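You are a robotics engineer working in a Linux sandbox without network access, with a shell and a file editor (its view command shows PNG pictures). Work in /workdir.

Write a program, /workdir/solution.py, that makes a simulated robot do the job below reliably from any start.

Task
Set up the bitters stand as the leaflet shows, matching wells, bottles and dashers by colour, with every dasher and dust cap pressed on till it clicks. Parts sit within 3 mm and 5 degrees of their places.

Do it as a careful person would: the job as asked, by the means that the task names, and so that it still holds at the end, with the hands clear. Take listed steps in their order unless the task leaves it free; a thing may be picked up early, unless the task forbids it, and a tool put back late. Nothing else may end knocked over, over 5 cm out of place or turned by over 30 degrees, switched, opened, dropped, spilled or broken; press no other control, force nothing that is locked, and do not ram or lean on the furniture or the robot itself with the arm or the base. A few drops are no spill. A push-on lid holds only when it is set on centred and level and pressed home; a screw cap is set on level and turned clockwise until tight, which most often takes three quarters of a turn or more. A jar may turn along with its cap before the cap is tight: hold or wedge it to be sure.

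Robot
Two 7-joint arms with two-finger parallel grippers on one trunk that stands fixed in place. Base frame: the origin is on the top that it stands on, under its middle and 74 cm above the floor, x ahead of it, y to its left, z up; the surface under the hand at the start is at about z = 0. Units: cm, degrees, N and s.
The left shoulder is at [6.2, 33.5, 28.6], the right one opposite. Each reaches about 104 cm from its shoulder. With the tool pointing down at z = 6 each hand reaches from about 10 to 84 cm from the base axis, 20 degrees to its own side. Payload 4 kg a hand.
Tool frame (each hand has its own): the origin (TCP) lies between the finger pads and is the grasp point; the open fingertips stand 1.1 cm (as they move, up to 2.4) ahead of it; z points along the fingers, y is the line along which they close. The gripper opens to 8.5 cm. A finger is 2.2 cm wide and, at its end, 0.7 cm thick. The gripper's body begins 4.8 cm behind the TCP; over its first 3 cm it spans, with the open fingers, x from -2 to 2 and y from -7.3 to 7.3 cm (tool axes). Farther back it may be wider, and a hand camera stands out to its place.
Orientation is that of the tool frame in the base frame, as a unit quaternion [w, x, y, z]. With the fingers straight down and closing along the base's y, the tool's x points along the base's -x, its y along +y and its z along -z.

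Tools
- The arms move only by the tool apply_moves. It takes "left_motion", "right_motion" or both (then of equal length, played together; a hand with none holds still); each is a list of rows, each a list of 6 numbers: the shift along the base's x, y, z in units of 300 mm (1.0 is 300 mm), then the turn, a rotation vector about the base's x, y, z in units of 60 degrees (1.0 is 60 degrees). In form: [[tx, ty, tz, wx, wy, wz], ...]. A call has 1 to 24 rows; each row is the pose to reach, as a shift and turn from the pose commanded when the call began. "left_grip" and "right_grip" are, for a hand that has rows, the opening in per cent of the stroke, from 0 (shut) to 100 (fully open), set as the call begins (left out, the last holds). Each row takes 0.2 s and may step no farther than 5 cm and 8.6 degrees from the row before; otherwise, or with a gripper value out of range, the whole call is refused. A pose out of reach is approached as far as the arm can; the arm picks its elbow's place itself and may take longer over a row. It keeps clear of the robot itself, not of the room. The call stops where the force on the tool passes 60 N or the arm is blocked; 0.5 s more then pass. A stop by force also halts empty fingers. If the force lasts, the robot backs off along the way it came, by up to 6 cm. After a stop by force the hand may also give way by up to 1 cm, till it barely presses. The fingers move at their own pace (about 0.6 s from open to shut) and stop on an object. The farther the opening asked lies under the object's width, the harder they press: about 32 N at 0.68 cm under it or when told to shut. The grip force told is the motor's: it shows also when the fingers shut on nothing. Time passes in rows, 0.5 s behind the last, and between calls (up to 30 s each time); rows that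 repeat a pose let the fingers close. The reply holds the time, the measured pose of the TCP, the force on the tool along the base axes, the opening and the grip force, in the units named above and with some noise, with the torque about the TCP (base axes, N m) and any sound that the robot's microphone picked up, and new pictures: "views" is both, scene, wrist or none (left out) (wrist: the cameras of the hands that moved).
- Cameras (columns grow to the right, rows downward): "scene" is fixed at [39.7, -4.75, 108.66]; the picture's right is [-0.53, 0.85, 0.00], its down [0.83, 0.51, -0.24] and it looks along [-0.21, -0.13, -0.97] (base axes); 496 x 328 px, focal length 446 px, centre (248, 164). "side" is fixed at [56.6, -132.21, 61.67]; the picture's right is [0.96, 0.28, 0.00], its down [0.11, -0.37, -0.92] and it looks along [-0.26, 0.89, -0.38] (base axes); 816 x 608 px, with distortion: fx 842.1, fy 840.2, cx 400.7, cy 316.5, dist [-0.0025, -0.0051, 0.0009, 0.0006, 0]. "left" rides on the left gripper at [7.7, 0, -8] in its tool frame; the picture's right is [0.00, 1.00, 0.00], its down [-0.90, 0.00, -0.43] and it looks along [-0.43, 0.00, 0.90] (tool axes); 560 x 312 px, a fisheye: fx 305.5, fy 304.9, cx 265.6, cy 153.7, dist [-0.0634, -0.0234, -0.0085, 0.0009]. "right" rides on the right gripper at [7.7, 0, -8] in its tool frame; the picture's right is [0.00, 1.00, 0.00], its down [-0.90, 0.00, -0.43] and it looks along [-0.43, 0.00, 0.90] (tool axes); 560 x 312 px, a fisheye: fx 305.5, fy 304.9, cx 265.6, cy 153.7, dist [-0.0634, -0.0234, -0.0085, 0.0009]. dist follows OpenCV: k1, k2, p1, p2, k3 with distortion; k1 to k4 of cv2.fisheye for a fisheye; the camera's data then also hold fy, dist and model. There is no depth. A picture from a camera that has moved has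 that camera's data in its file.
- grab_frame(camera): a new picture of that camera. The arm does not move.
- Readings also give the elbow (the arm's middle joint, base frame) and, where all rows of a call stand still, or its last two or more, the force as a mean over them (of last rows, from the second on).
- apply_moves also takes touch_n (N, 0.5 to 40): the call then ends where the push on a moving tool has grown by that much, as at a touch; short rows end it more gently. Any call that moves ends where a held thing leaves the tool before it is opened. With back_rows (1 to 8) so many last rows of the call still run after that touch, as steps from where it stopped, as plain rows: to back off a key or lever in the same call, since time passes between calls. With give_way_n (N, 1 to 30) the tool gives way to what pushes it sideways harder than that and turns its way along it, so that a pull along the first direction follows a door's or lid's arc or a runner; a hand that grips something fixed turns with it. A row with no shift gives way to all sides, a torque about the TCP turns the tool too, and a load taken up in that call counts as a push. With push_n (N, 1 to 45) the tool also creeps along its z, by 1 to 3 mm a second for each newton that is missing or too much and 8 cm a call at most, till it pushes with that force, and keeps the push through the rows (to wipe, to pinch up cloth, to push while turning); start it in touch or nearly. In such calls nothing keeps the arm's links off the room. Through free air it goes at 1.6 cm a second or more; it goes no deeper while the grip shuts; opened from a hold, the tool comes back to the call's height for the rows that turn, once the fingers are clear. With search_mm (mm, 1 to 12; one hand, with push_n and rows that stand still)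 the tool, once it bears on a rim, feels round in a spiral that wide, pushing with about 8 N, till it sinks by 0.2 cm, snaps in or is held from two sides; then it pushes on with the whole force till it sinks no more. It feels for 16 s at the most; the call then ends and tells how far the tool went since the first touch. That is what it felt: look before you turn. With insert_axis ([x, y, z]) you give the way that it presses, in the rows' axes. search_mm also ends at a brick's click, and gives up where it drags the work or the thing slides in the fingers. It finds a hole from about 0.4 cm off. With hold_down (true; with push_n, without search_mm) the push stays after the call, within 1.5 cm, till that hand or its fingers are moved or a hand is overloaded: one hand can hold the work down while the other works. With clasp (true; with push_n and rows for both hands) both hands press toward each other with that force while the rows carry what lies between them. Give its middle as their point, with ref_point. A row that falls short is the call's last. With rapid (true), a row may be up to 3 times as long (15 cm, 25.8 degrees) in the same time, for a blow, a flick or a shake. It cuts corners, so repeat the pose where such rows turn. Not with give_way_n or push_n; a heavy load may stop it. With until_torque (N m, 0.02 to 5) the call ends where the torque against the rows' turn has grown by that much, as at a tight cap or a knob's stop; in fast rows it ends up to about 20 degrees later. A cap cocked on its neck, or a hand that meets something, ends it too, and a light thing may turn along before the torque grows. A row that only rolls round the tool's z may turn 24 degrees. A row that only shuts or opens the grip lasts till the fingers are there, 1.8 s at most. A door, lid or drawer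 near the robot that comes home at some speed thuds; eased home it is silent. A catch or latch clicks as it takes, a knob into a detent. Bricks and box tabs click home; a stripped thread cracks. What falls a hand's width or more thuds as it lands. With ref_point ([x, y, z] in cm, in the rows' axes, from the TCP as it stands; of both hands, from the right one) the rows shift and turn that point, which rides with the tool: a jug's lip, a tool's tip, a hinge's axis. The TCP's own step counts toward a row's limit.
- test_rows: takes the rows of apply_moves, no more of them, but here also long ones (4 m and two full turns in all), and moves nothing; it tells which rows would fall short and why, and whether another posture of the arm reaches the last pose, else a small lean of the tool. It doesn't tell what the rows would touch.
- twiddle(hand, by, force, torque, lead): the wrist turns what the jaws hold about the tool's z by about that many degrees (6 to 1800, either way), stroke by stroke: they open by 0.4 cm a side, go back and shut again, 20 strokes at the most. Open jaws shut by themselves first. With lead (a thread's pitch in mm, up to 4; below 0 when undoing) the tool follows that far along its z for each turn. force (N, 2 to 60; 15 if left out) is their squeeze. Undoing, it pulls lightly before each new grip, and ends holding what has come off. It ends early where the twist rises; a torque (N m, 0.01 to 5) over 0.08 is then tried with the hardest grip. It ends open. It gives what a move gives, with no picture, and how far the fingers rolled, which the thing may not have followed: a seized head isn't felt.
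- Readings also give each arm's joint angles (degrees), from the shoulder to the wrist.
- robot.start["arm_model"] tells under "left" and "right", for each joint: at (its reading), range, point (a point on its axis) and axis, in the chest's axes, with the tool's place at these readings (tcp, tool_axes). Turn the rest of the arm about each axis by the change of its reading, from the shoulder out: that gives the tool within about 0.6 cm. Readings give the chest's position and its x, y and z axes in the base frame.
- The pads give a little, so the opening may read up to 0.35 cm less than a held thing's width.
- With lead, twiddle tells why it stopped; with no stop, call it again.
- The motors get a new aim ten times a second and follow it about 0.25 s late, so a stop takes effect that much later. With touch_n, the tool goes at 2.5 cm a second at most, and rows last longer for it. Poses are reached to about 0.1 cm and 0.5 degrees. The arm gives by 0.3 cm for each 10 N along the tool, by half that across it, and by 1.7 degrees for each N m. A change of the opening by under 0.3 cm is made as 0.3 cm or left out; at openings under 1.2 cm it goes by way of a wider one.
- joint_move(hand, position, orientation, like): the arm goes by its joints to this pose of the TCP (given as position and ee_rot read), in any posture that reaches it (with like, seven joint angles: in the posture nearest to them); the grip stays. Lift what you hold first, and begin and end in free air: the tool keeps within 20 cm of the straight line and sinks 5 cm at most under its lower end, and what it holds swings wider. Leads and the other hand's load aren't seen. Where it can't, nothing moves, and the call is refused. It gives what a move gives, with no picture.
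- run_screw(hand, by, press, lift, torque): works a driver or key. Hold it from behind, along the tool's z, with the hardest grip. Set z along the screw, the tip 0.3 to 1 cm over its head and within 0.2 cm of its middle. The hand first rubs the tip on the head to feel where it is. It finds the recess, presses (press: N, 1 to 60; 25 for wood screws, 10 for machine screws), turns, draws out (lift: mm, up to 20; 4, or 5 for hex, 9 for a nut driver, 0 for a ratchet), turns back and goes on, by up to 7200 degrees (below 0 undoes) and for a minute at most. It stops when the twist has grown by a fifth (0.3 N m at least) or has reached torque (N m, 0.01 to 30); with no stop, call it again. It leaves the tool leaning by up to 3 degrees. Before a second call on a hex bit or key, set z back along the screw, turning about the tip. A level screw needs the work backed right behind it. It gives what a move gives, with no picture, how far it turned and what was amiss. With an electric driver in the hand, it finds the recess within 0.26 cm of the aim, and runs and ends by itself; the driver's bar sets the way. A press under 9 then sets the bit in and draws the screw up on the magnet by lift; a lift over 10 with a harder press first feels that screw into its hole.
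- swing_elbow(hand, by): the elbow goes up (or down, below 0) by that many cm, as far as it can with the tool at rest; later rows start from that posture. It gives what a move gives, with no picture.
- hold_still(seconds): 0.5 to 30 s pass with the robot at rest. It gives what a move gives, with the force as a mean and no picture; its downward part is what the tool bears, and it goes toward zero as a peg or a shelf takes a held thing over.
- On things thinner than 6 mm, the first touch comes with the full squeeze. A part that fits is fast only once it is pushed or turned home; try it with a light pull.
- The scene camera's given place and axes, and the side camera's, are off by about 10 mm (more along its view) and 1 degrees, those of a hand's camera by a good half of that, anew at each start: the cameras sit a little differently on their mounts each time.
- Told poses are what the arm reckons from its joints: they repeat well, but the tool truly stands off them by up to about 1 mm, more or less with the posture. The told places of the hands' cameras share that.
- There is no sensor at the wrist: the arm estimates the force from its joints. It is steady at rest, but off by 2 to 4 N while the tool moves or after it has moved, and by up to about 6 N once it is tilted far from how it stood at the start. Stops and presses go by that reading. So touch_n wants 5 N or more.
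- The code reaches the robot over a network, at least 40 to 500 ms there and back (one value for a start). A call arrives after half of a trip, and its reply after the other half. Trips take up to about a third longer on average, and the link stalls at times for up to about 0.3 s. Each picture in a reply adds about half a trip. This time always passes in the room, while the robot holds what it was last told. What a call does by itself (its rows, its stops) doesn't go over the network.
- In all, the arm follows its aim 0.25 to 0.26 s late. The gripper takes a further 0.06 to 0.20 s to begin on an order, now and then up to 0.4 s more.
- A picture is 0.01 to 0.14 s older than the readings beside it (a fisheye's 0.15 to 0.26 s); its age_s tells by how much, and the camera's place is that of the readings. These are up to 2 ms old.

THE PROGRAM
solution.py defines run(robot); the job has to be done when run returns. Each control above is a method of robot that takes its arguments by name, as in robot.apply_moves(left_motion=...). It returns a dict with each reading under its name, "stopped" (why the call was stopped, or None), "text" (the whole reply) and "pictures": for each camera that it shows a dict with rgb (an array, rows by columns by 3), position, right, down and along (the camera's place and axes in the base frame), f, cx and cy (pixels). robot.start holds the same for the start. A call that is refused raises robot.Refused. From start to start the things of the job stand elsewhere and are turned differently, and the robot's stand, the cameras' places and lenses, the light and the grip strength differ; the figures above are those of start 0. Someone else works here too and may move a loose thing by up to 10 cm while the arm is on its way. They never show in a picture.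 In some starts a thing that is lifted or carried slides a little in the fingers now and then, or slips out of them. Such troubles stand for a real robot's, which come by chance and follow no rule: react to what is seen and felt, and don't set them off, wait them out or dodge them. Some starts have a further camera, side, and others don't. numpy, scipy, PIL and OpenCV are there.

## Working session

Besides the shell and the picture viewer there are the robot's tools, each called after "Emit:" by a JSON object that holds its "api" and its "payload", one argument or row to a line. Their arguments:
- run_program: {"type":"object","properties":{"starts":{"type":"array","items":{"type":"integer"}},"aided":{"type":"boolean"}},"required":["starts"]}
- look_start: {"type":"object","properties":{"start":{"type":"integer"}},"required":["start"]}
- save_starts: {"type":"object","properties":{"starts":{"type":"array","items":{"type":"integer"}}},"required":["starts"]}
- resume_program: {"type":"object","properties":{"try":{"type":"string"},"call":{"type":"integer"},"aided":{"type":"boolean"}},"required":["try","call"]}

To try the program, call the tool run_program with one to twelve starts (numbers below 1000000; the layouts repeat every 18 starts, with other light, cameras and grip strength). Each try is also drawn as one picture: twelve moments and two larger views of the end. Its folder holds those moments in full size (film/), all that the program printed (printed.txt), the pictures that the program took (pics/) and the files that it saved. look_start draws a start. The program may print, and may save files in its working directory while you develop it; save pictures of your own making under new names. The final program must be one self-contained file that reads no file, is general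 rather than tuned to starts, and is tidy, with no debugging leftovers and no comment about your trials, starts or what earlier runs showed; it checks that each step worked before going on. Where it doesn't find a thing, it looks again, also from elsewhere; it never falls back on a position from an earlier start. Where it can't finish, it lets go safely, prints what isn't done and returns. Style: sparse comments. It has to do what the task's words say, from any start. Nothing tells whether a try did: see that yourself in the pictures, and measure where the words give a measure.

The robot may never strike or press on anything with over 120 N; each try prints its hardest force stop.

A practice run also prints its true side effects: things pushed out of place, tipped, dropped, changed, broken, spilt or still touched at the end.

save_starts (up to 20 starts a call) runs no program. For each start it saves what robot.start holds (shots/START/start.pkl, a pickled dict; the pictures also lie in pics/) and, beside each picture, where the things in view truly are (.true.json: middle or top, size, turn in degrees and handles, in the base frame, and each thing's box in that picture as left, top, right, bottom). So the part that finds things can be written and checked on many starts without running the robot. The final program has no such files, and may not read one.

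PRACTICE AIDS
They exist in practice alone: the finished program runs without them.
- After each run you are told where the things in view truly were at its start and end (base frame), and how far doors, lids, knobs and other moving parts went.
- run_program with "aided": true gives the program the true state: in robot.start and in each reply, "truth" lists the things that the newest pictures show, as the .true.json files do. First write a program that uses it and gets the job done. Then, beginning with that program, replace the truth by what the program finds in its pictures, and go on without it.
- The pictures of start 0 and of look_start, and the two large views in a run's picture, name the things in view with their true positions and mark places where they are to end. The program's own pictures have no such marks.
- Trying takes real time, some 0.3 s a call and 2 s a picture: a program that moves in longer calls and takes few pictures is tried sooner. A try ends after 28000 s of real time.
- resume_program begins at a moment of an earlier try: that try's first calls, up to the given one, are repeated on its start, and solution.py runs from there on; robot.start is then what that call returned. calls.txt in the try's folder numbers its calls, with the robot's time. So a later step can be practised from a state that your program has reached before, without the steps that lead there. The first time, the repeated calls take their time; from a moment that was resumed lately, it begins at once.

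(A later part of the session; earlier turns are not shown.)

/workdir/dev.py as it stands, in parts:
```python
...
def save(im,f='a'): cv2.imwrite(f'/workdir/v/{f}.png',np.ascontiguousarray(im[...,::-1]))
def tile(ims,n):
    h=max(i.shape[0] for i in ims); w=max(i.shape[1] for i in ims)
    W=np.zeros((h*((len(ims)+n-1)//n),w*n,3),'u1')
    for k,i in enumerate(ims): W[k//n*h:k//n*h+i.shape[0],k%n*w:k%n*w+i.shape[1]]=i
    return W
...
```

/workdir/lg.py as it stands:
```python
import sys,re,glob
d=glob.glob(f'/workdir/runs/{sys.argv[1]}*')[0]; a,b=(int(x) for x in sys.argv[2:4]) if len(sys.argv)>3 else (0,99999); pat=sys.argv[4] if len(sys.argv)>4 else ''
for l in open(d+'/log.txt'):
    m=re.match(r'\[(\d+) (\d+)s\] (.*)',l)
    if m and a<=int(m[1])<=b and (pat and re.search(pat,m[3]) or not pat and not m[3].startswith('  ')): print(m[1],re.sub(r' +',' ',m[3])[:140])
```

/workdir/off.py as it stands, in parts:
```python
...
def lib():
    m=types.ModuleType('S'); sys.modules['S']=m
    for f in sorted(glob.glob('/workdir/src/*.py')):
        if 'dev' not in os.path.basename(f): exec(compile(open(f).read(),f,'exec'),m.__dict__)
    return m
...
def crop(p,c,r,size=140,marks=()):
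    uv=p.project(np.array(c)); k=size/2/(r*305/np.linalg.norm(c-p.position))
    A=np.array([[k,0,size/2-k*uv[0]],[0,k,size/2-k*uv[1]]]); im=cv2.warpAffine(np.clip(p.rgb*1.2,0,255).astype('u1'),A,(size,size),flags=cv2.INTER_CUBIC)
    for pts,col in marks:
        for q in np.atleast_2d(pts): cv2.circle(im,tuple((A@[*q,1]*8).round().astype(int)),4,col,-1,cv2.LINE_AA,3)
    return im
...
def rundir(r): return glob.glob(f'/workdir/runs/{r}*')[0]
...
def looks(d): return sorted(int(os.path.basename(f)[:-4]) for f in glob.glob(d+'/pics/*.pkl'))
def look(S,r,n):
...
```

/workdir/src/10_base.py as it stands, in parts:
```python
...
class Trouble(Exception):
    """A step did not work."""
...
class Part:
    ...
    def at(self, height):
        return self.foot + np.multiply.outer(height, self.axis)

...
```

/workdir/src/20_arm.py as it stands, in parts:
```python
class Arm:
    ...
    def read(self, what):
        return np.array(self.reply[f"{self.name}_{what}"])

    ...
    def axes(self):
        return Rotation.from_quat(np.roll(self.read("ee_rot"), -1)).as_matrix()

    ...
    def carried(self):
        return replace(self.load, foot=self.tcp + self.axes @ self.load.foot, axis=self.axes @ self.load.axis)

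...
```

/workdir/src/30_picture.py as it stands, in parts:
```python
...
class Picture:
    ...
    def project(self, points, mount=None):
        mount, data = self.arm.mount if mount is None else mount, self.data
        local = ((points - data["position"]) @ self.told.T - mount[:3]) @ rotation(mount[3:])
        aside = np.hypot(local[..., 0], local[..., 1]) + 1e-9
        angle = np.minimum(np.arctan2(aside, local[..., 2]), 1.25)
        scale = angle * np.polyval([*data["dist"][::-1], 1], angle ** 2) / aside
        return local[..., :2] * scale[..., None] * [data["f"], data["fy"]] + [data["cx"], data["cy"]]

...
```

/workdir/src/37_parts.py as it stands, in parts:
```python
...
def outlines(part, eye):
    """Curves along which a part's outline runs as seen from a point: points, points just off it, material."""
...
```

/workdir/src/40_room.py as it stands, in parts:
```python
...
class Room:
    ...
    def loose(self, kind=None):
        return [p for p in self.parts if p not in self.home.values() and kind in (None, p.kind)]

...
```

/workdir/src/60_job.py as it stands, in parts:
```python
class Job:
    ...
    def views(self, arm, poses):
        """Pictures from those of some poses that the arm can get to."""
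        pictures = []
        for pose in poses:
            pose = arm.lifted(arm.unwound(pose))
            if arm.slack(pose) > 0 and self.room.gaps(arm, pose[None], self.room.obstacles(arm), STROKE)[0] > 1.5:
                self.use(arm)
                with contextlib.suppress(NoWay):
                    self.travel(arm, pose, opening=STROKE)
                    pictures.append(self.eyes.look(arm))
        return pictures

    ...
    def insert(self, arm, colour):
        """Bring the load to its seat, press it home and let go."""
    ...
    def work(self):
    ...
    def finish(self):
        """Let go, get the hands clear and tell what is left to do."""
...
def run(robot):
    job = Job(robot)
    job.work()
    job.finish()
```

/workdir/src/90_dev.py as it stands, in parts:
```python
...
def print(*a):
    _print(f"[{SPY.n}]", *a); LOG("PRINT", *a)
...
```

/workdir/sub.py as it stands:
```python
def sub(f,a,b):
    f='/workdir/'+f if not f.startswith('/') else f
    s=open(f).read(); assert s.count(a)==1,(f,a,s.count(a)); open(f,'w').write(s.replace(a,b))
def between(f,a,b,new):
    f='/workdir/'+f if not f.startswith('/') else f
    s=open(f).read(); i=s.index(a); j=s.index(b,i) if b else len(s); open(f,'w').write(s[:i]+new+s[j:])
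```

```bash
cd /workdir; python3 lg.py 041_start127 365 480 | cut -c1-130 | awk 'NR<22 || NR%4==0' | head -60; echo; python3 lg.py 041_start127 480 640 'pick|PRINT|shift|grip|load|set down|bore|press' | cut -c1-130; echo;  python3 lg.py 041_start136 310 350 'pick|PRINT|track|purple dasher' | cut -c1-150
```

```text
365 grip 1.28 22.4 [-0. -0.01 2.87]
371 load [-0.05 -0.03 -0.04] 0.0 0.4 0.96
371 track green dasher [-0.02 0.05 0. ] 0.82 0.79
373 load [ 0.09 -0. 0.06] 0.0 0.36 0.96
373 track green dasher [-0.01 -0. -0.01] 0.88 0.83
375 feel [0. 0.] dz 0.88 [ 0. -1.2 1.2] [ 0.06 -0.04]
378 feel [-0.09 0. ] dz 0.88 [ 0.4 -3. 0.8] [ 0.03 -0.04]
381 feel [-0.05 -0.08] dz 0.89 [-1.5 -0.4 0.6] [0.02 0.03]
384 feel [ 0.05 -0.08] dz 0.91 [-0.4 -0.4 0.8] [ 0.02 -0.01]
387 feel [ 0.09 -0. ] dz 0.88 [-1. -1.3 1.5] [ 0.03 -0. ]
390 feel [0.05 0.08] dz 0.86 [-1.1 -0.9 0.5] [ 0.02 -0.01]
393 feel [-0.05 0.08] dz 0.87 [-1. 0.1 0.1] [0.05 0.01]
396 feel [-0.18 0. ] dz 0.89 [-0.1 -1.3 0.5] [ 0.05 -0.05]
399 feel [-0.16 -0.09] dz 0.89 [-0.5 -1.5 0.7] [ 0.02 -0.05]
402 feel [-0.09 -0.16] dz 0.88 [-0.6 -0.3 3.1] [ 0.01 -0.07]
405 feel [-0. -0.18] dz 0.9 [ 0.3 -0.6 1.9] [ 0.03 -0.03]
408 feel [ 0.09 -0.16] dz 0.89 [ 0.8 -0.8 3.9] [ 0.07 -0.01]
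411 feel [ 0.16 -0.09] dz 0.89 [0.7 0.2 2.8] [ 0.06 -0.03]
414 feel [ 0.18 -0. ] dz 0.86 [-0.6 -0.6 1.7] [ 0.03 -0.05]
417 feel [0.16 0.09] dz 0.87 [-0.7 -0.6 1.7] [ 0. -0.04]
420 feel [0.09 0.16] dz 0.85 [-1.8 -1.7 1.6] [-0.01 -0.03]
429 feel [-0.16 0.09] dz 0.87 [-0.5 -1. 0.3] [ 0.03 -0.02]
441 feel [-0.14 -0.24] dz 0.9 [-0.9 -1. 1.7] [0.02 0. ]
453 feel [ 0.21 -0.18] dz 0.88 [-1.2 -0.1 -0.2] [ 0.07 -0.01]
465 feel [0.21 0.18] dz 0.85 [-0.7 -0.2 1.8] [-0.02 -0.04]
471 press 26 [-3.3 0.7 26.1] 21.55 0

482 set down -0.4960556244083656 0.1
528 pick black dust cap right [ 44.2 -22. 2.9 210. 0. ] 3.5 10.8
532 bore [ 0.81 0.58 29.06]
533 grip 1.31 22.9 [-0.06 -0.02 2.95]
540 load [-0.03 0.02 0.02] 0.0 0.88 1.31
542 load [ 0.01 -0.05 0.02] -0.0 0.71 1.31
546 press 20 [-1.2 -1.6 10.9] 20.79 0
547 press 23 [-1.8 -2.4 17.2] 20.64 1
556 pick black dust cap right [ 28.6 -35.7 2.8 195. -15. ] 3.5 10.0
560 bore [ 0.63 0.94 32.8 ]
561 grip 1.28 22.4 [0.25 0. 2.88]
567 load [-0.03 0.05 0.02] -0.0 0.94 1.28
569 load [-0.03 -0. 0.02] 0.0 0.94 1.28
573 press 20 [-0.3 -0.9 12.3] 20.69 0
574 press 23 [-1.3 -2.6 20. ] 20.62 1
578 shift black dust cap [ 34. -22. 0.] 135.0
587 pick black dust cap left [ 33.5 -21.2 2.6 92.8 0. ] 3.5 6.9
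591 bore [-0.61 0.8 13.55]
592 grip 1.28 23.0 [ 1.21 -0.02 1.95]
598 load [-0.01 -0.02 0.02] 0.0 0.94 1.28
601 set down -0.07957898455416368 1.4
604 shift black dust cap [ 47. -19. 0.] None
613 pick black dust cap right [ 33.1 -21.1 2.7 315. -45. ] 3.5 5.2
617 bore [ 0.98 0.58 15.28]
618 grip 1.31 22.4 [-0.31 -0.04 3.09]
622 PRINT Setback: the black dust cap slipped out of the fingers.

318 pick purple dasher right [ 43.1 -14.5 2.9 92.6 -30. ] 4.8 6.7
319 track purple dasher [-0.08 -0.02 -0.01] 0.74 0.75
323 track purple dasher [ 0. -0.01 0.02] 0.25 0.39
323 PRINT Setback: the purple dasher is not between the fingers.
```

```bash
cd /workdir && cat > /tmp/h4.py <<'E'
from off import *
S=lib()
ims=[]
for r,ns in (('041_start127',(364,371,373,479,540,617)),('041_start136',(319,323))):
  L=looks(rundir(r))
  for n in ns:
    n=min(L,key=lambda k:abs(k-n)); p,room=look(S,r,n)
    c=p.tcp+p.axes@[0,0,2]; marks=[]
    if p.arm.load: marks=[(p.project(c_[0]),(255,0,0)) for c_ in S.outlines(p.arm.carried(),p.position)]
    elif r.endswith('136'):
        q=[q for q in room.loose() if q.kind is S.DASHER and q.colour=='purple'][0]; c=q.at(3); marks=[(p.project(c_[0]),(255,0,0)) for c_ in S.outlines(q,p.position)]
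    im=crop(p,c,4 if r.endswith('136') else 3,240,marks); im=(255*(im/255.)**.6).astype('u1'); cv2.putText(im,str(n),(2,12),0,.45,(255,255,0),1); ims.append(im)
save(tile(ims,4))
E
./py /tmp/h4.py; python3 lg.py 041_start127 355 371 | cut -c1-150;  python3 lg.py 041_start127 471 483 | cut -c1-150; python3 lg.py 041_start136 323 400 'pick|PRINT|track|stock|grip|load|set' | cut -c1-150 | head
```

```text
359 pick black dust cap left [ 49.2 -17.8 2.9 180. 0. ] 3.5 10.4
360 track black dust cap [-0.06 -0.02 -0. ] 0.87 0.98
363 track black dust cap [ 0. -0.02 -0.09] 0.87 0.74
363 bore [0.78 0.92 4.34]
365 grip 1.28 22.4 [-0. -0.01 2.87]
371 load [-0.05 -0.03 -0.04] 0.0 0.4 0.96
371 track green dasher [-0.02 0.05 0. ] 0.82 0.79
471 press 26 [-3.3 0.7 26.1] 21.55 0
472 PRINT Setback: the black dust cap did not go in.
479 load [-0.11 0. -0.08] 0.0 0.3 0.96
482 set down -0.4960556244083656 0.1
323 track purple dasher [ 0. -0.01 0.02] 0.25 0.39
323 PRINT Setback: the purple dasher is not between the fingers.
356 stock 12 
364 pick purple dasher right [ 43.1 -20.7 2.8 102. -30. ] 4.8 6.8
365 track purple dasher [ 0.11 0.05 -0.01] 0.71 0.7
368 track purple dasher [ 0.02 -0.01 0.14] 0.65 0.67
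370 grip 2.67 42.9 [-1.7 0.07 2.74]
381 load [ 0.1 -0.07 0.06] -0.0 0.47 2.67
384 set down 0.08303081015581348 0.0
391 pick purple dasher right [ 43. -18. 3.6 315. 0. ] 4.8 11.0
```

View /workdir/v/a.png

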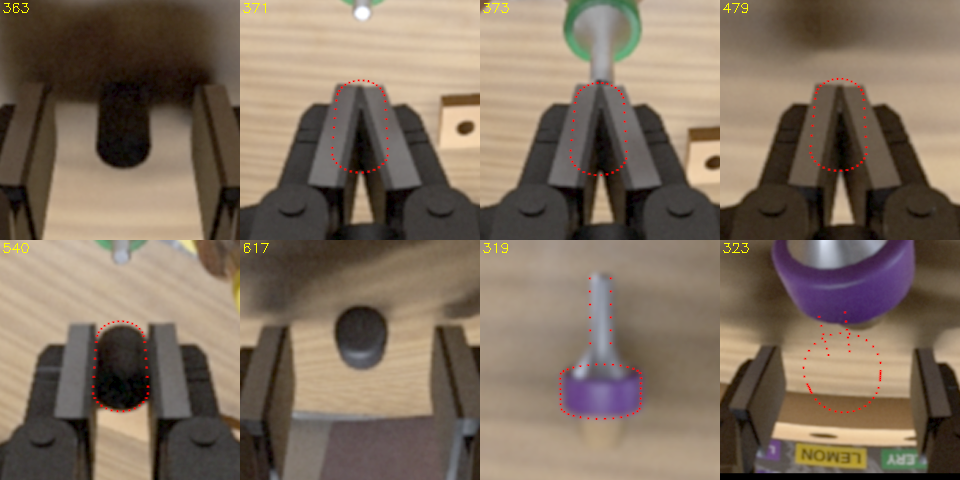

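```bash
cd /workdir && cat > /tmp/h5.py <<'E'
import glob,re,os
W={'bottle':2.37,'dasher':2.62,'cap':1.28}
for d in sorted(glob.glob('/workdir/runs/0[34]*')+glob.glob('/workdir/runs/02[89]*')):
    if not os.path.exists(d+'/log.txt'): continue
    L=open(d+'/log.txt').read().splitlines(); kind=None; g=None; done=False
    for i,l in enumerate(L):
        m=re.search(r'\] pick \w+ (bottle|dasher|dust cap)',l)
        if m: kind=m[1].split()[-1]; done=False
        m=re.search(r'\] grip ([\d.]+)',l)
        if m: g=float(m[1])
        m=re.search(r'\] load (\[.*?\]) \S+ (\S+) ([\d.]+)$',l)
        if m and not done and (abs(float(m[3])-g)>.06 or float(m[2])<.3):
            done=True
            nxt=[re.sub(r'^\[.*?\] ','',x)[:34] for x in L[i+1:i+60] if re.search('feel|set down|PRINT|pick',x)]
            k=next((j for j,x in enumerate(nxt) if x.startswith('pick')),len(nxt)); nxt=nxt[:k]
            print(os.path.basename(d),l.split()[0],kind,g,'->',m[3],m[1],m[2],len(nxt),nxt[-1:])
E
python3 /tmp/h5.py | cut -c1-170
```

```text
028_start44 [199 bottle 2.38 -> 2.3 [-0.03  0.03  0.01] 0.59 1 ['feel [0. 0.] dz 0.19 [0.  2.1 0.3]']
028_start53 [342 dasher 2.69 -> 2.63 [ 0.06 -0.04  0.04] 0.69 1 ['feel [0. 0.] dz 0.17 [-0.4  0.   0']
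029_start48 [217 cap 1.32 -> 1.32 [0.03 0.04 0.02] 0.21 1 ['set down 1.4553458375747979 -0.9']
030_start58 [177 bottle 2.37 -> 2.29 [0.34 0.   1.45] 0.59 1 ['feel [0. 0.] dz 0.01 [-2.5  0.7  2']
030_start61 [124 bottle 2.32 -> 2.24 [0.18 0.04 0.36] 0.83 1 ['feel [0. 0.] dz 0.03 [ 0.1 -0.4  1']
030_start65 [199 bottle 2.41 -> 2.26 [ 1.19 -0.03  2.11] 0.72 1 ['PRINT Setback: the yellow bottle s']
031_start55 [124 bottle 2.32 -> 2.24 [ 0.12 -0.05  0.09] 0.55 1 ['feel [0. 0.] dz 0.26 [-0.2 -1.2  1']
033_start55 [148 bottle 2.32 -> 2.19 [ 0.45 -0.04  2.23] 0.6 1 ['feel [0. 0.] dz 0.04 [ 0.  -0.9  0']
033_start58 [177 bottle 2.37 -> 2.31 [0.01 0.01 0.16] 0.77 1 ['feel [0. 0.] dz 0.11 [-1.7  0.4  1']
033_start60 [265 bottle 2.32 -> 2.28 [ 0.01 -0.02  0.01] 0.19 16 ['PRINT end: home 3, sim 543s real 5']
033_start63 [270 bottle 2.33 -> 2.23 [0.14 0.04 0.01] 0.87 1 ['set down 0.30223301923735413 -0.6']
034_start64 [386 bottle 4.72 -> 4.72 [-0.01  0.05  0.05] 0.19 1 ['set down 1.6602196739122181 3.1']
037_start74 [350 dasher 2.73 -> 2.67 [ 0.01  0.01 -0.03] 0.66 1 ['feel [0. 0.] dz 0.2 [ 1.5 -0.3  2.']
037_start75 [176 bottle 2.36 -> 2.24 [0.46 0.04 2.07] 0.58 1 ['feel [0. 0.] dz 0.0 [1.4 0.9 1.2] ']
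037_start80 [149 bottle 2.36 -> 2.28 [0.07 0.05 0.16] 0.64 1 ['feel [0. 0.] dz 0.07 [ 1.8 -0.7  2']
037_start80 [199 bottle 2.32 -> 2.24 [ 0.18 -0.03  0.23] 0.58 1 ['feel [0. 0.] dz 0.16 [0.8 0.4 2.1]']
039_start100 [491 dasher 2.79 -> 2.79 [ 0.04 -0.02  0.42] 0.18 2 ['PRINT ROUGH purple dasher tilt 0.0']
039_start100 [514 dasher 3.12 -> 3.12 [-0.    0.05  0.  ] 0.18 2 ['PRINT ROUGH purple dasher tilt -15']
039_start102 [292 dasher 2.84 -> 2.84 [0.06 0.11 0.05] 0.2 2 ['PRINT ROUGH green dasher tilt 15.0']
039_start102 [317 dasher 2.81 -> 2.81 [0.04 0.06 0.04] 0.21 2 ['PRINT ROUGH red dasher tilt -15.0 ']
039_start89 [479 dasher 2.81 -> 2.81 [ 0.04 -0.1   0.05] 0.2 2 ['PRINT ROUGH green dasher tilt 0.0 ']
039_start93 [150 bottle 2.36 -> 2.24 [0.34 0.   1.54] 0.63 1 ['feel [0. 0.] dz -0.08 [1.  0.4 1.7']
039_start93 [359 dasher 2.88 -> 2.84 [ 0.04 -0.04  0.04] 0.18 2 ['PRINT ROUGH yellow dasher tilt -30']
039_start93 [488 dasher 3.08 -> 3.08 [ 0.02 -0.05  0.02] 0.22 1 ['set down -0.05745119753541639 1.6']
039_start97 [317 dasher 2.83 -> 2.83 [0.04 0.04 0.03] 0.15 2 ['PRINT ROUGH yellow dasher tilt 15.']
039_start97 [339 dasher 2.81 -> 2.81 [ 0.   -0.03  0.  ] 0.21 2 ['PRINT ROUGH yellow dasher tilt 15.']
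039_start97 [365 dasher 2.83 -> 2.83 [ 0.1  -0.01  0.09] 0.26 2 ['PRINT ROUGH yellow dasher tilt 15.']
039_start97 [391 dasher 2.83 -> 2.83 [ 0.06 -0.04  0.06] 0.15 2 ['PRINT ROUGH yellow dasher tilt -30']
040_start115 [309 dasher 2.86 -> 2.86 [0.   0.01 0.  ] 0.12 1 ['set down -0.03811551302944105 -0.8']
040_start118 [240 bottle 2.37 -> 2.31 [-0.05  0.01  0.06] 0.7 1 ['feel [0. 0.] dz 0.04 [-1.8 -0.4  0']
041_start127 [371 cap 1.28 -> 0.96 [-0.05 -0.03 -0.04] 0.4 34 ['set down -0.4960556244083656 0.1']
041_start131 [423 cap 1.33 -> 1.27 [-0.01  0.04  0.03] 0.93 2 ['PRINT end: home 12, sim 688s real ']
041_start135 [126 bottle 2.32 -> 2.24 [0.12 0.   0.29] 0.67 1 ['feel [0. 0.] dz 0.1 [0.7 0.4 0.6] ']
```

```bash
cd /workdir && cat > /tmp/e2.py <<'E'
import sys; sys.path.insert(0,'/workdir')
from sub import sub
sub('src/60_job.py','''        pictures = []
        for rise in (0.9, 0.6):
''','''        if arm.opening < kind.width - 0.25:
            raise Trouble(f"the {arm.load} has shifted in the fingers")
        pictures = []
        for rise in (0.9, 0.6):
''')
sub('src/60_job.py','''    job.work()
    job.finish()''','''    try:
        job.work()
    finally:
        job.finish()''')
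E
python3 /tmp/e2.py && python3 build.py
```

```text
(no output)
```

Emit:
{"api": "run_program", "payload": {
  "starts": [155,157,158,159,160,161,162,169]
}}

```text
start 155: the program ran to its end; ended at 710 s after 446 calls; force stops 0; side effects: none; picture: runs/042_start155/film.png
truly, at the start (base frame, cm): bitters stand middle [33.7, -9.8, 2.1], turned -98.0 degrees; red bitters bottle middle [13.3, 3.8, 6.8], turned 23.0 degrees; green bitters bottle middle [29.7, 21.5, 6.8], turned 0.0 degrees; yellow bitters bottle middle [17.1, 31.0, 6.8], turned 131.0 degrees; purple bitters bottle middle [21.1, 3.5, 6.8], turned 12.0 degrees; red dasher middle [4.5, -18.5, 3.0], turned -101.0 degrees; dust cap middle [23.7, -16.7, 1.1], turned -3.0 degrees; green dasher middle [23.8, -11.9, 3.0], turned -39.0 degrees; dust cap middle [24.0, -31.1, 1.1], turned -27.0 degrees; yellow dasher middle [22.1, -44.3, 3.0], turned -137.0 degrees; dust cap middle [31.8, -32.0, 1.1], turned 170.0 degrees; purple dasher middle [16.0, -24.6, 3.6], turned 87.0 degrees; dust cap middle [42.3, -42.6, 1.1], turned 56.0 degrees; leaflet middle [55.6, -0.3, 13.3], turned -92.0 degrees; nozzle middle [31.3, -58.6, 2.5], turned 172.0 degrees; nozzle rest middle [31.3, -59.5, 0.7], turned -90.0 degrees
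truly, at the end (base frame, cm): bitters stand middle [33.7, -9.8, 2.1], turned -98.0 degrees; red bitters bottle middle [35.2, 1.2, 8.0], turned 23.0 degrees; green bitters bottle middle [34.2, -6.2, 8.0], turned 14.0 degrees; yellow bitters bottle middle [33.2, -13.5, 8.0], turned -154.0 degrees; purple bitters bottle middle [32.3, -20.9, 8.0], turned 12.0 degrees; red dasher middle [35.2, 1.2, 16.3], turned -101.0 degrees; dust cap middle [35.2, 1.2, 18.9], turned -1.0 degrees; green dasher middle [34.2, -6.2, 16.3], turned -39.0 degrees; dust cap middle [34.2, -6.2, 18.9], turned 4.0 degrees; yellow dasher middle [33.2, -13.5, 16.3], turned -136.0 degrees; dust cap middle [33.2, -13.5, 18.9], turned 171.0 degrees; purple dasher middle [32.3, -20.9, 16.3], turned 117.0 degrees; dust cap middle [32.3, -20.9, 18.9], turned 71.0 degrees
[446] end: home 12, sim 710s real 1128s cpu 75s

start 157: the program ran to its end; ended at 695 s after 444 calls; force stops 0; side effects: none; picture: runs/042_start157/film.png
truly, at the start (base frame, cm): bitters stand middle [41.0, 3.8, 2.1], turned -92.0 degrees; red bitters bottle middle [24.7, 28.2, 6.8], turned -90.0 degrees; green bitters bottle middle [30.2, 38.1, 6.8], turned -137.0 degrees; yellow bitters bottle middle [15.3, 28.1, 6.8], turned 150.0 degrees; purple bitters bottle middle [29.3, 15.7, 6.8], turned -171.0 degrees; red dasher middle [10.6, -10.8, 3.6], turned 92.0 degrees; dust cap middle [32.7, -20.3, 1.1], turned 89.0 degrees; green dasher middle [10.2, 0.7, 3.6], turned 92.0 degrees; dust cap middle [21.7, -17.2, 1.1], turned 126.0 degrees; yellow dasher middle [23.1, -34.7, 3.0], turned 146.0 degrees; dust cap middle [36.7, -21.4, 1.1], turned 55.0 degrees; purple dasher middle [20.5,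 -9.7, 3.0], turned -82.0 degrees; dust cap middle [39.4, -16.8, 1.1], turned -12.0 degrees; leaflet middle [60.7, 2.9, 13.3], turned -93.0 degrees; nozzle middle [36.3, -48.6, 2.5], turned 172.0 degrees; nozzle rest middle [36.3, -49.5, 0.7], turned -90.0 degrees
truly, at the end (base frame, cm): bitters stand middle [41.0, 3.8, 2.1], turned -92.0 degrees; red bitters bottle middle [41.4, 15.0, 8.0], turned -90.0 degrees; green bitters bottle middle [41.1, 7.6, 8.0], turned -137.0 degrees; yellow bitters bottle middle [40.9, 0.1, 8.0], turned 150.0 degrees; purple bitters bottle middle [40.6, -7.3, 8.0], turned 174.0 degrees; red dasher middle [41.4, 15.0, 16.3], turned 152.0 degrees; dust cap middle [40.9, 0.1, 18.9], turned 89.0 degrees; green dasher middle [41.1, 7.6, 16.3], turned 92.0 degrees; dust cap middle [40.6, -7.3, 18.9], turned 125.0 degrees; yellow dasher middle [40.9, 0.1, 16.3], turned 71.0 degrees; dust cap middle [41.1, 7.6, 18.9], turned 55.0 degrees; purple dasher middle [40.6, -7.3, 16.3], turned -82.0 degrees; dust cap middle [41.4, 15.0, 18.9], turned -13.0 degrees
[444] end: home 12, sim 695s real 997s cpu 81s

start 158: the program ran to its end; ended at 1384 s after 820 calls; force stops 0; side effects: none; picture: runs/042_start158/film.png
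truly, at the start (base frame, cm): bitters stand middle [32.0, 11.8, 2.1], turned 89.0 degrees; red bitters bottle middle [2.7, 18.4, 6.8], turned 31.0 degrees; green bitters bottle middle [31.9, 39.0, 6.8], turned -139.0 degrees; yellow bitters bottle middle [23.2, 41.7, 6.8], turned -53.0 degrees; purple bitters bottle middle [12.8, 23.0, 6.8], turned 136.0 degrees; red dasher middle [15.1, -15.3, 3.6], turned 84.0 degrees; dust cap middle [35.6, -20.4, 1.1], turned 148.0 degrees; green dasher middle [9.7, 5.4, 3.0], turned 82.0 degrees; dust cap middle [26.4, -12.7, 1.1], turned -126.0 degrees; yellow dasher middle [16.5, -29.4, 1.3], turned 173.0 degrees; dust cap middle [24.4, -3.5, 1.1], turned 68.0 degrees; purple dasher middle [15.7, -9.5, 3.6], turned 84.0 degrees; dust cap middle [35.9, -11.4, 1.1], turned 168.0 degrees; leaflet middle [49.1, 15.7, 13.3], turned -85.0 degrees; drying block middle [15.4, -12.4, 1.0], turned -96.0 degrees; nozzle middle [31.3, -43.6, 2.5], turned 172.0 degrees
truly, at the end (base frame, cm): bitters stand middle [32.0, 11.8, 2.1], turned 89.0 degrees; red bitters bottle middle [31.8, 0.8, 8.0], turned 1.0 degrees; green bitters bottle middle [32.1, 8.2, 8.0], turned -151.0 degrees; yellow bitters bottle middle [32.1, 15.6, 8.0], turned -37.0 degrees; purple bitters bottle middle [32.2, 23.0, 8.0], turned 136.0 degrees; red dasher middle [31.8, 0.8, 16.3], turned 84.0 degrees; dust cap middle [32.1, 15.6, 18.9], turned 178.0 degrees; green dasher middle [32.1, 8.2, 16.3], turned 82.0 degrees; dust cap middle [32.1, 8.2, 18.9], turned -127.0 degrees; yellow dasher middle [32.1, 15.6, 16.3], turned 42.0 degrees; dust cap middle [32.2, 23.0, 18.9], turned 83.0 degrees; purple dasher middle [32.2, 23.0, 16.3], turned 8.0 degrees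; dust cap middle [31.8, 0.8, 18.9], turned 169.0 degrees
[120] Setback: the green bottle slipped out of the fingers.
[241] Setback: no bottle is within reach.
[311] Setback: no bottle is within reach.
[338] Setback: no bottle is within reach.
[439] Setback: the green bottle slipped out of the fingers.
[820] end: home 12, sim 1384s real 1999s cpu 209s

start 159: the program ran to its end; ended at 1026 s after 551 calls; force stops 0; side effects: none; picture: runs/042_start159/film.png
truly, at the start (base frame, cm): bitters stand middle [38.2, -5.8, 2.1], turned -71.0 degrees; red bitters bottle middle [13.4, 9.3, 6.8], turned 33.0 degrees; green bitters bottle middle [42.2, 18.3, 6.8], turned -30.0 degrees; yellow bitters bottle middle [7.9, 23.4, 6.8], turned -79.0 degrees; purple bitters bottle middle [34.9, 17.1, 6.8], turned -88.0 degrees; red dasher middle [4.6, -24.6, 3.0], turned -72.0 degrees; dust cap middle [31.8, -27.7, 1.1], turned 90.0 degrees; green dasher middle [16.0, -11.6, 3.0], turned 170.0 degrees; dust cap middle [31.8, -34.5, 1.1], turned -129.0 degrees; yellow dasher middle [17.7, -25.0, 3.0], turned 87.0 degrees; dust cap middle [36.6, -24.8, 1.1], turned 96.0 degrees; purple dasher middle [23.6, -20.4, 3.6], turned 92.0 degrees; dust cap middle [43.3, -36.1, 1.1], turned 9.0 degrees; leaflet middle [61.0, -9.9, 13.3], turned -87.0 degrees; nozzle middle [36.3, -58.6, 2.5], turned 172.0 degrees; nozzle rest middle [36.3, -59.5, 0.7], turned -90.0 degrees
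truly, at the end (base frame, cm): bitters stand middle [38.2, -5.8, 2.1], turned -71.0 degrees; red bitters bottle middle [34.7, 4.7, 8.0], turned 18.0 degrees; green bitters bottle middle [37.0, -2.4, 8.0], turned -45.0 degrees; yellow bitters bottle middle [39.4, -9.3, 8.0], turned -171.0 degrees; purple bitters bottle middle [42.0, -16.3, 8.0], turned -89.0 degrees; red dasher middle [34.7, 4.7, 16.3], turned 153.0 degrees; dust cap middle [39.4, -9.3, 18.9], turned 91.0 degrees; green dasher middle [37.0, -2.4, 16.3], turned 170.0 degrees; dust cap middle [37.0, -2.4, 18.9], turned -128.0 degrees; yellow dasher middle [39.4, -9.3, 16.3], turned 117.0 degrees; dust cap middle [42.0, -16.3, 18.9], turned 95.0 degrees; purple dasher middle [42.0, -16.3, 16.3], turned 93.0 degrees; dust cap middle [34.7, 4.7, 18.9], turned 8.0 degrees
[310] Setback: the red dasher slipped out of the fingers.
[551] end: home 12, sim 1026s real 1342s cpu 100s

start 160: the program ran to its end; ended at 750 s after 461 calls; force stops 0; side effects: none; picture: runs/042_start160/film.png
truly, at the start (base frame, cm): bitters stand middle [37.1, 2.7, 2.1], turned -74.0 degrees; red bitters bottle middle [10.3, 21.5, 6.8], turned 52.0 degrees; green bitters bottle middle [23.8, 28.1, 6.8], turned -8.0 degrees; yellow bitters bottle middle [29.0, 36.9, 6.8], turned -92.0 degrees; purple bitters bottle middle [17.3, 11.5, 6.8], turned -87.0 degrees; red dasher middle [22.3, -19.9, 3.6], turned 90.0 degrees; dust cap middle [33.0, -16.2, 1.1], turned 141.0 degrees; green dasher middle [25.6, 1.6, 3.0], turned -16.0 degrees; dust cap middle [26.0, -34.0, 1.1], turned -108.0 degrees; yellow dasher middle [13.3, -27.8, 3.0], turned -47.0 degrees; dust cap middle [37.7, -18.7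, 1.1], turned -148.0 degrees; purple dasher middle [11.6, -1.8, 3.0], turned 141.0 degrees; dust cap middle [48.3, -28.9, 1.1], turned -163.0 degrees; leaflet middle [59.0, 0.0, 13.3], turned -90.0 degrees; nozzle middle [36.3, -48.6, 2.5], turned 172.0 degrees; nozzle rest middle [36.3, -49.5, 0.7], turned -90.0 degrees
truly, at the end (base frame, cm): bitters stand middle [37.1, 2.7, 2.1], turned -74.0 degrees; red bitters bottle middle [34.1, 13.4, 8.0], turned 52.0 degrees; green bitters bottle middle [36.2, 6.3, 8.0], turned -9.0 degrees; yellow bitters bottle middle [38.2, -0.9, 8.0], turned -92.0 degrees; purple bitters bottle middle [40.1, -8.0, 8.0], turned -87.0 degrees; red dasher middle [34.1, 13.4, 16.3], turned 90.0 degrees; dust cap middle [34.1, 13.4, 18.9], turned 142.0 degrees; green dasher middle [36.2, 6.3, 16.3], turned -16.0 degrees; dust cap middle [38.2, -0.9, 18.9], turned -108.0 degrees; yellow dasher middle [38.2, -0.9, 16.3], turned -63.0 degrees; dust cap middle [36.2, 6.3, 18.9], turned -148.0 degrees; purple dasher middle [40.1, -8.0, 16.3], turned 141.0 degrees; dust cap middle [40.1, -8.0, 18.9], turned -162.0 degrees
[461] end: home 12, sim 750s real 1157s cpu 79s

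start 161: the program ran to its end; ended at 1227 s after 806 calls; force stops 0; side effects: none; picture: runs/042_start161/film.png
truly, at the start (base frame, cm): bitters stand middle [47.4, 5.0, 2.1], turned 4.0 degrees; red bitters bottle middle [27.7, -24.5, 6.8], turned -80.0 degrees; green bitters bottle middle [11.4, 5.1, 6.8], turned 90.0 degrees; yellow bitters bottle middle [6.2, -15.6, 6.8], turned -166.0 degrees; purple bitters bottle middle [25.4, 9.7, 6.8], turned 126.0 degrees; red dasher middle [74.9, -4.7, 3.0], turned -14.0 degrees; dust cap middle [54.2, -2.5, 1.1], turned -120.0 degrees; green dasher middle [50.5, -2.6, 1.3], turned 2.0 degrees; dust cap middle [76.3, 0.6, 1.1], turned 148.0 degrees; yellow dasher middle [68.5, -9.2, 3.6], turned -173.0 degrees; dust cap middle [70.6, -2.9, 1.1], turned -76.0 degrees; purple dasher middle [56.0, -2.9, 1.3], turned -1.0 degrees; dust cap middle [71.8, 9.2, 1.1], turned -129.0 degrees; leaflet middle [46.5, 28.1, 13.3], turned 0.0 degrees; drying block middle [59.9, -10.2, 1.0], turned 7.0 degrees
truly, at the end (base frame, cm): bitters stand middle [47.4, 5.0, 2.1], turned 4.0 degrees; red bitters bottle middle [36.4, 4.1, 8.0], turned -80.0 degrees; green bitters bottle middle [43.8, 4.8, 8.0], turned 89.0 degrees; yellow bitters bottle middle [51.1, 5.2, 8.0], turned -171.0 degrees; purple bitters bottle middle [58.6, 5.8, 8.0], turned 123.0 degrees; red dasher middle [36.4, 4.1, 16.3], turned -46.0 degrees; dust cap middle [36.4, 4.1, 18.9], turned -114.0 degrees; green dasher middle [43.8, 4.8, 16.3], turned 96.0 degrees; dust cap middle [58.6, 5.8, 18.9], turned 148.0 degrees; yellow dasher middle [51.1, 5.2, 16.3], turned -174.0 degrees; dust cap middle [43.8, 4.8, 18.9], turned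 -76.0 degrees; purple dasher middle [58.6, 5.8, 16.3], turned -152.0 degrees; dust cap middle [51.1, 5.2, 18.9], turned -129.0 degrees
[294] Setback: the green dasher is not between the fingers.
[359] Setback: the green dasher is no longer where it was.
[471] Setback: the purple dasher slipped out of the fingers.
[570] Setback: the purple dasher slipped out of the fingers.
[806] end: home 12, sim 1226s real 1641s cpu 121s

start 162: the program ran to its end; ended at 843 s after 469 calls; force stops 0; side effects: none; picture: runs/042_start162/film.png
truly, at the start (base frame, cm): bitters stand middle [27.5, -4.1, 2.1], turned -44.0 degrees; red bitters bottle middle [7.2, -8.4, 6.8], turned -96.0 degrees; green bitters bottle middle [11.7, 20.4, 6.8], turned 31.0 degrees; yellow bitters bottle middle [1.3, 13.4, 6.8], turned 135.0 degrees; purple bitters bottle middle [10.0, 0.2, 6.8], turned -137.0 degrees; red dasher middle [32.5, -21.8, 3.0], turned 101.0 degrees; dust cap middle [48.5, -25.8, 1.1], turned 154.0 degrees; green dasher middle [19.8, -18.5, 3.0], turned -2.0 degrees; dust cap middle [45.3, -19.9, 1.1], turned 112.0 degrees; yellow dasher middle [40.1, -47.6, 3.0], turned 103.0 degrees; dust cap middle [44.3, -24.4, 1.1], turned 92.0 degrees; purple dasher middle [32.8, -29.6, 3.6], turned 135.0 degrees; dust cap middle [53.0, -26.5, 1.1], turned 146.0 degrees; white button middle [53.6, -51.1, 0.9], turned -45.0 degrees; blue button middle [57.7, -47.0, 0.9], turned -45.0 degrees; red button middle [57.5, -54.9, 0.9], turned -45.0 degrees
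truly, at the end (base frame, cm): bitters stand middle [27.5, -4.1, 2.1], turned -44.0 degrees; red bitters bottle middle [19.6, 3.6, 8.0], turned -96.0 degrees; green bitters bottle middle [25.0, -1.6, 8.0], turned 32.0 degrees; yellow bitters bottle middle [30.1, -6.8, 8.0], turned 135.0 degrees; purple bitters bottle middle [35.5, -11.9, 8.0], turned -136.0 degrees; red dasher middle [19.6, 3.6, 16.3], turned 26.0 degrees; dust cap middle [19.6, 3.6, 18.9], turned -146.0 degrees; green dasher middle [25.0, -1.6, 16.3], turned -2.0 degrees; dust cap middle [25.0, -1.6, 18.9], turned 112.0 degrees; yellow dasher middle [30.1, -6.8, 16.3], turned 102.0 degrees; dust cap middle [30.1, -6.8, 18.9], turned 92.0 degrees; purple dasher middle [35.5, -11.9, 16.3], turned 123.0 degrees; dust cap middle [35.5, -11.9, 18.9], turned 148.0 degrees
[469] end: home 12, sim 843s real 1191s cpu 93s

start 169: the program ran to its end; ended at 922 s after 514 calls; force stops 0; side effects: none; picture: runs/042_start169/film.png
truly, at the start (base frame, cm): bitters stand middle [31.6, -3.4, 2.1], turned -94.0 degrees; red bitters bottle middle [8.6, 9.1, 6.8], turned -8.0 degrees; green bitters bottle middle [31.4, 35.1, 6.8], turned -18.0 degrees; yellow bitters bottle middle [20.6, 30.7, 6.8], turned 70.0 degrees; purple bitters bottle middle [27.2, 19.2, 6.8], turned 111.0 degrees; red dasher middle [22.3, -19.9, 3.6], turned 90.0 degrees; dust cap middle [38.9, -14.1, 1.1], turned -127.0 degrees; green dasher middle [15.9, -8.5, 3.0], turned 96.0 degrees; dust cap middle [28.6, -24.4, 1.1], turned -123.0 degrees; yellow dasher middle [13.8, -28.1, 1.3], turned -97.0 degrees; dust cap middle [51.4, -16.2, 1.1], turned 70.0 degrees; purple dasher middle [13.3, -15.4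, 3.0], turned -148.0 degrees; dust cap middle [43.6, -19.3, 1.1], turned 83.0 degrees; leaflet middle [49.7, 15.0, 13.3], turned -91.0 degrees; nozzle middle [36.3, -48.6, 2.5], turned 172.0 degrees; blue button middle [27.6, -44.0, 0.9], turned -90.0 degrees
truly, at the end (base frame, cm): bitters stand middle [31.6, -3.4, 2.1], turned -94.0 degrees; red bitters bottle middle [32.5, 7.6, 8.0], turned 16.0 degrees; green bitters bottle middle [32.0, 0.3, 8.0], turned -18.0 degrees; yellow bitters bottle middle [31.3, -7.0, 8.0], turned 40.0 degrees; purple bitters bottle middle [30.8, -14.6, 8.0], turned 111.0 degrees; red dasher middle [32.5, 7.6, 16.3], turned 89.0 degrees; dust cap middle [31.3, -7.0, 18.9], turned -126.0 degrees; green dasher middle [32.0, 0.3, 16.3], turned 110.0 degrees; dust cap middle [30.8, -14.6, 18.9], turned -124.0 degrees; yellow dasher middle [31.3, -7.0, 16.3], turned -56.0 degrees; dust cap middle [32.5, 7.6, 18.9], turned 69.0 degrees; purple dasher middle [30.8, -14.6, 16.3], turned -149.0 degrees; dust cap middle [32.0, 0.3, 18.9], turned 83.0 degrees
[514] end: home 12, sim 922s real 1402s cpu 110s
```

```bash
cd /workdir; python3 lg.py 042_start158 108 520 'pick|PRINT|shift|grip|load|set down|stock' | cut -c1-140; grep -A9 -E "stock" runs/042_start158/log.txt | grep "green bottle" | cut -c1-120; echo; python3 lg.py 042_start161 275 620 'pick|PRINT|shift|grip|load|set down|track .*dasher' | cut -c1-130
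```

```text
108 stock 12 
111 pick green bottle left [ 32. 39.4 13.4 255. -15. ] 4.6 10.3
116 grip 2.36 33.9 [ 3.2 0.02 12.86]
120 PRINT Setback: the green bottle slipped out of the fingers.
160 stock 12 
168 pick red bottle right [ 2.5 18.5 13.4 405. 0. ] 4.6 10.9
173 grip 2.28 33.6 [-0.01 -0.01 13.39]
179 load [ 0. 0. -0.04] 0.0 0.63 2.28
181 load [ 0. -0. 0.03] 0.0 0.51 2.28
195 pick purple bottle right [ 12.9 22.9 13.3 120. -15. ] 4.6 10.1
200 grip 2.32 34.0 [ 3.25 -0.03 12.88]
207 load [ 0.09 -0.06 -0.14] 0.0 0.56 2.32
209 load [ 0.05 -0.05 -0.06] 0.0 0.61 2.32
220 pick yellow bottle right [ 23.3 41.3 13.2 105. -30. ] 4.6 9.6
225 grip 2.36 33.6 [ 6.16 0.08 11.68]
232 load [-0.08 0.01 -0.06] -0.0 0.63 2.36
234 load [ 0.02 0.01 -0.05] 0.0 0.59 2.36
241 PRINT Setback: no bottle is within reach.
275 stock 11 
311 stock 12 
311 PRINT Setback: no bottle is within reach.
338 stock 12 
338 PRINT Setback: no bottle is within reach.
378 stock 12 
378 shift green bottle [26. 37. 0.] 210.0
387 pick green bottle left [ 48.3 45.1 3.4 201.8 -15. ] 3.1 -0.7
392 grip 2.28 33.4 [-11.83 0.08 4.31]
399 load [0.02 0.08 0.01] 0.0 0.33 2.28
402 set down -0.02661330369939119 1.8
405 shift green bottle [ 46. -16. 0.] None
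409 pick green bottle left [ 26.7 37.3 3.1 210.3 -45. ] 6.9 5.8
414 grip 4.64 33.6 [-3.1 0. 4.18]
422 load [0.03 0.05 0.07] 0.0 0.39 4.64
424 set down 0.18141073249806805 4.7
432 pick green bottle left [ 46. -16. 13.4 210. 0. ] 4.6 11.1
438 grip 2.28 33.4 [-0.07 -0. 13.36]
439 PRINT Setback: the green bottle slipped out of the fingers.
480 stock 12 
483 pick green bottle right [ 45.9 -15.7 13.4 210. 0. ] 4.6 11.1
488 grip 2.28 33.9 [ 0.04 -0.01 13.32]
495 load [-0.09 -0. 0.08] 0.0 0.59 2.28
497 load [-0.07 -0.04 0.03] 0.0 0.64 2.28
509 pick purple dasher right [ 16.2 -9.1 4.8 225. -15. ] 4.8 10.3
514 grip 2.68 33.8 [ 0.67 -0.02 4.23]
520 load [-0.11 -0.12 -0.05] -0.0 0.61 2.68
    green bottle [32.  39.1  0. ] [0. 0. 1.] 
    green bottle [36.6 40.3  2.4] [0.9 0.4 0. ] 
    green bottle [36.6 40.4  2.4] [0.9 0.4 0. ] 
    green bottle [36.7 40.4  2.4] [0.9 0.4 0. ] 
    green bottle [36.6 40.4  2.4] [0.9 0.4 0. ] 
    green bottle [ 45.9 -15.7   0. ] [0. 0. 1.] 

278 track red dasher [-0.08 0.02 -0.02] 0.81 0.81
278 shift green dasher [ 38. -10. 0.] 195.0
290 pick green dasher right [ 50.6 -4.4 2.8 92.2 -30. ] 3.3 4.7
291 track green dasher [ 0.03 -0.02 -0. ] 0.55 0.81
294 track green dasher [0.01 0. 0. ] 0.15 0.51
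294 PRINT Setback: the green dasher is not between the fingers.
322 shift green dasher [25. -6. 0.] None
328 pick green dasher left [ 44. -13.3 2.8 57.3 -30. ] 4.8 6.6
329 track green dasher [-0.08 -0.16 -0. ] 0.69 0.57
333 track green dasher [0.03 0.07 0.14] 0.74 0.45
335 grip 2.7 33.1 [-1.7 0.04 2.71]
347 load [ 0.04 -0.01 0.04] 0.0 0.62 2.7
350 set down -0.24673372271335614 1.9
358 pick green dasher left [ 25. -6. 3.6 -15. 0. ] 4.8 11.1
359 track green dasher [ 1.54 -0.75 0. ] 0.3 0.4
359 PRINT Setback: the green dasher is no longer where it was.
389 shift green dasher [27. -8. 0.] None
397 pick green dasher left [ 28.6 -7.3 2.7 161.1 -45. ] 4.8 5.7
398 track green dasher [-0.05 -0.08 -0. ] 0.66 0.83
402 track green dasher [-0. 0.02 0. ] 0.6 0.82
403 grip 2.62 32.7 [-1.35 -0.05 3.15]
416 load [ 0.01 -0.05 0.02] -0.0 0.84 2.62
419 set down -0.019537565267468082 -0.1
427 pick green dasher left [ 27. -8.1 3.6 195. 0. ] 4.8 11.1
428 track green dasher [-0.03 -0.04 0. ] 0.7 0.79
431 track green dasher [-0. 0.01 -0.04] 0.8 0.82
432 grip 2.62 32.6 [-0.04 -0.03 3.68]
438 load [ 0.01 -0.01 0.02] 0.0 0.9 2.62
440 load [-0. 0.04 -0.01] 0.0 0.74 2.62
449 track green dasher [-0.16 0.11 0.01] 0.63 0.85
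449 shift purple dasher [ 39. -10. 0.] 330.0
459 pick purple dasher right [ 55.9 -5.1 2.7 88. -45. ] 4.8 3.1
460 track purple dasher [-0.02 0.07 0. ] 0.68 0.87
464 track purple dasher [ 0.02 -0.01 0.02] 0.75 0.78
465 grip 2.62 33.4 [ 1.42 -0.04 0.4 ]
471 PRINT Setback: the purple dasher slipped out of the fingers.
501 shift purple dasher [ 37. -11. 0.] 240.0
504 pick purple dasher left [ 28.6 -24.1 3.1 252.7 0. ] 4.8 7.1
505 track purple dasher [ 0.02 -0.03 0. ] 0.7 0.87
508 track purple dasher [ 0. -0.01 0.02] 0.54 0.7
509 grip 2.7 32.9 [1.99 0.02 1.66]
515 load [-0.01 -0.07 0.01] 0.0 0.68 2.62
518 set down 0.01254602236638691 1.2
521 shift purple dasher [ 37. -11. 0.] None
531 pick purple dasher left [ 36.4 -12.1 2.7 60. -45. ] 4.8 5.3
532 track purple dasher [ 0.11 -0.12 -0. ] 0.7 0.77
536 track purple dasher [ 0.03 0.02 -0.01] 0.69 0.72
537 grip 2.62 32.9 [-1.28 0.01 3.2 ]
550 load [0.01 0.02 0.01] 0.0 0.76 2.62
553 set down 0.052096120805174895 2.6
561 pick purple dasher left [ 37. -11. 3.6 15. 0. ] 4.8 11.1
562 track purple dasher [-0.02 0.02 -0. ] 0.76 0.62
565 track purple dasher [ 0.03 -0.05 -0.01] 0.88 0.78
566 grip 2.62 33.0 [ 0.02 -0.07 3.65]
570 PRINT Setback: the purple dasher slipped out of the fingers.
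595 shift purple dasher [ 38. -12. 0.] 150.0
604 pick purple dasher left [ 38.9 -13.4 3. 76.3 0. ] 4.8 7.0
605 track purple dasher [ 0.03 -0.05 -0.01] 0.8 0.83
608 track purple dasher [ 0.04 -0.02 0.04] 0.53 0.7
609 grip 2.7 32.8 [-1.98 -0.06 1.63]
617 load [0.03 0.01 0.03] 0.0 0.69 2.7
620 set down 0.00924227436737235 0.0
```

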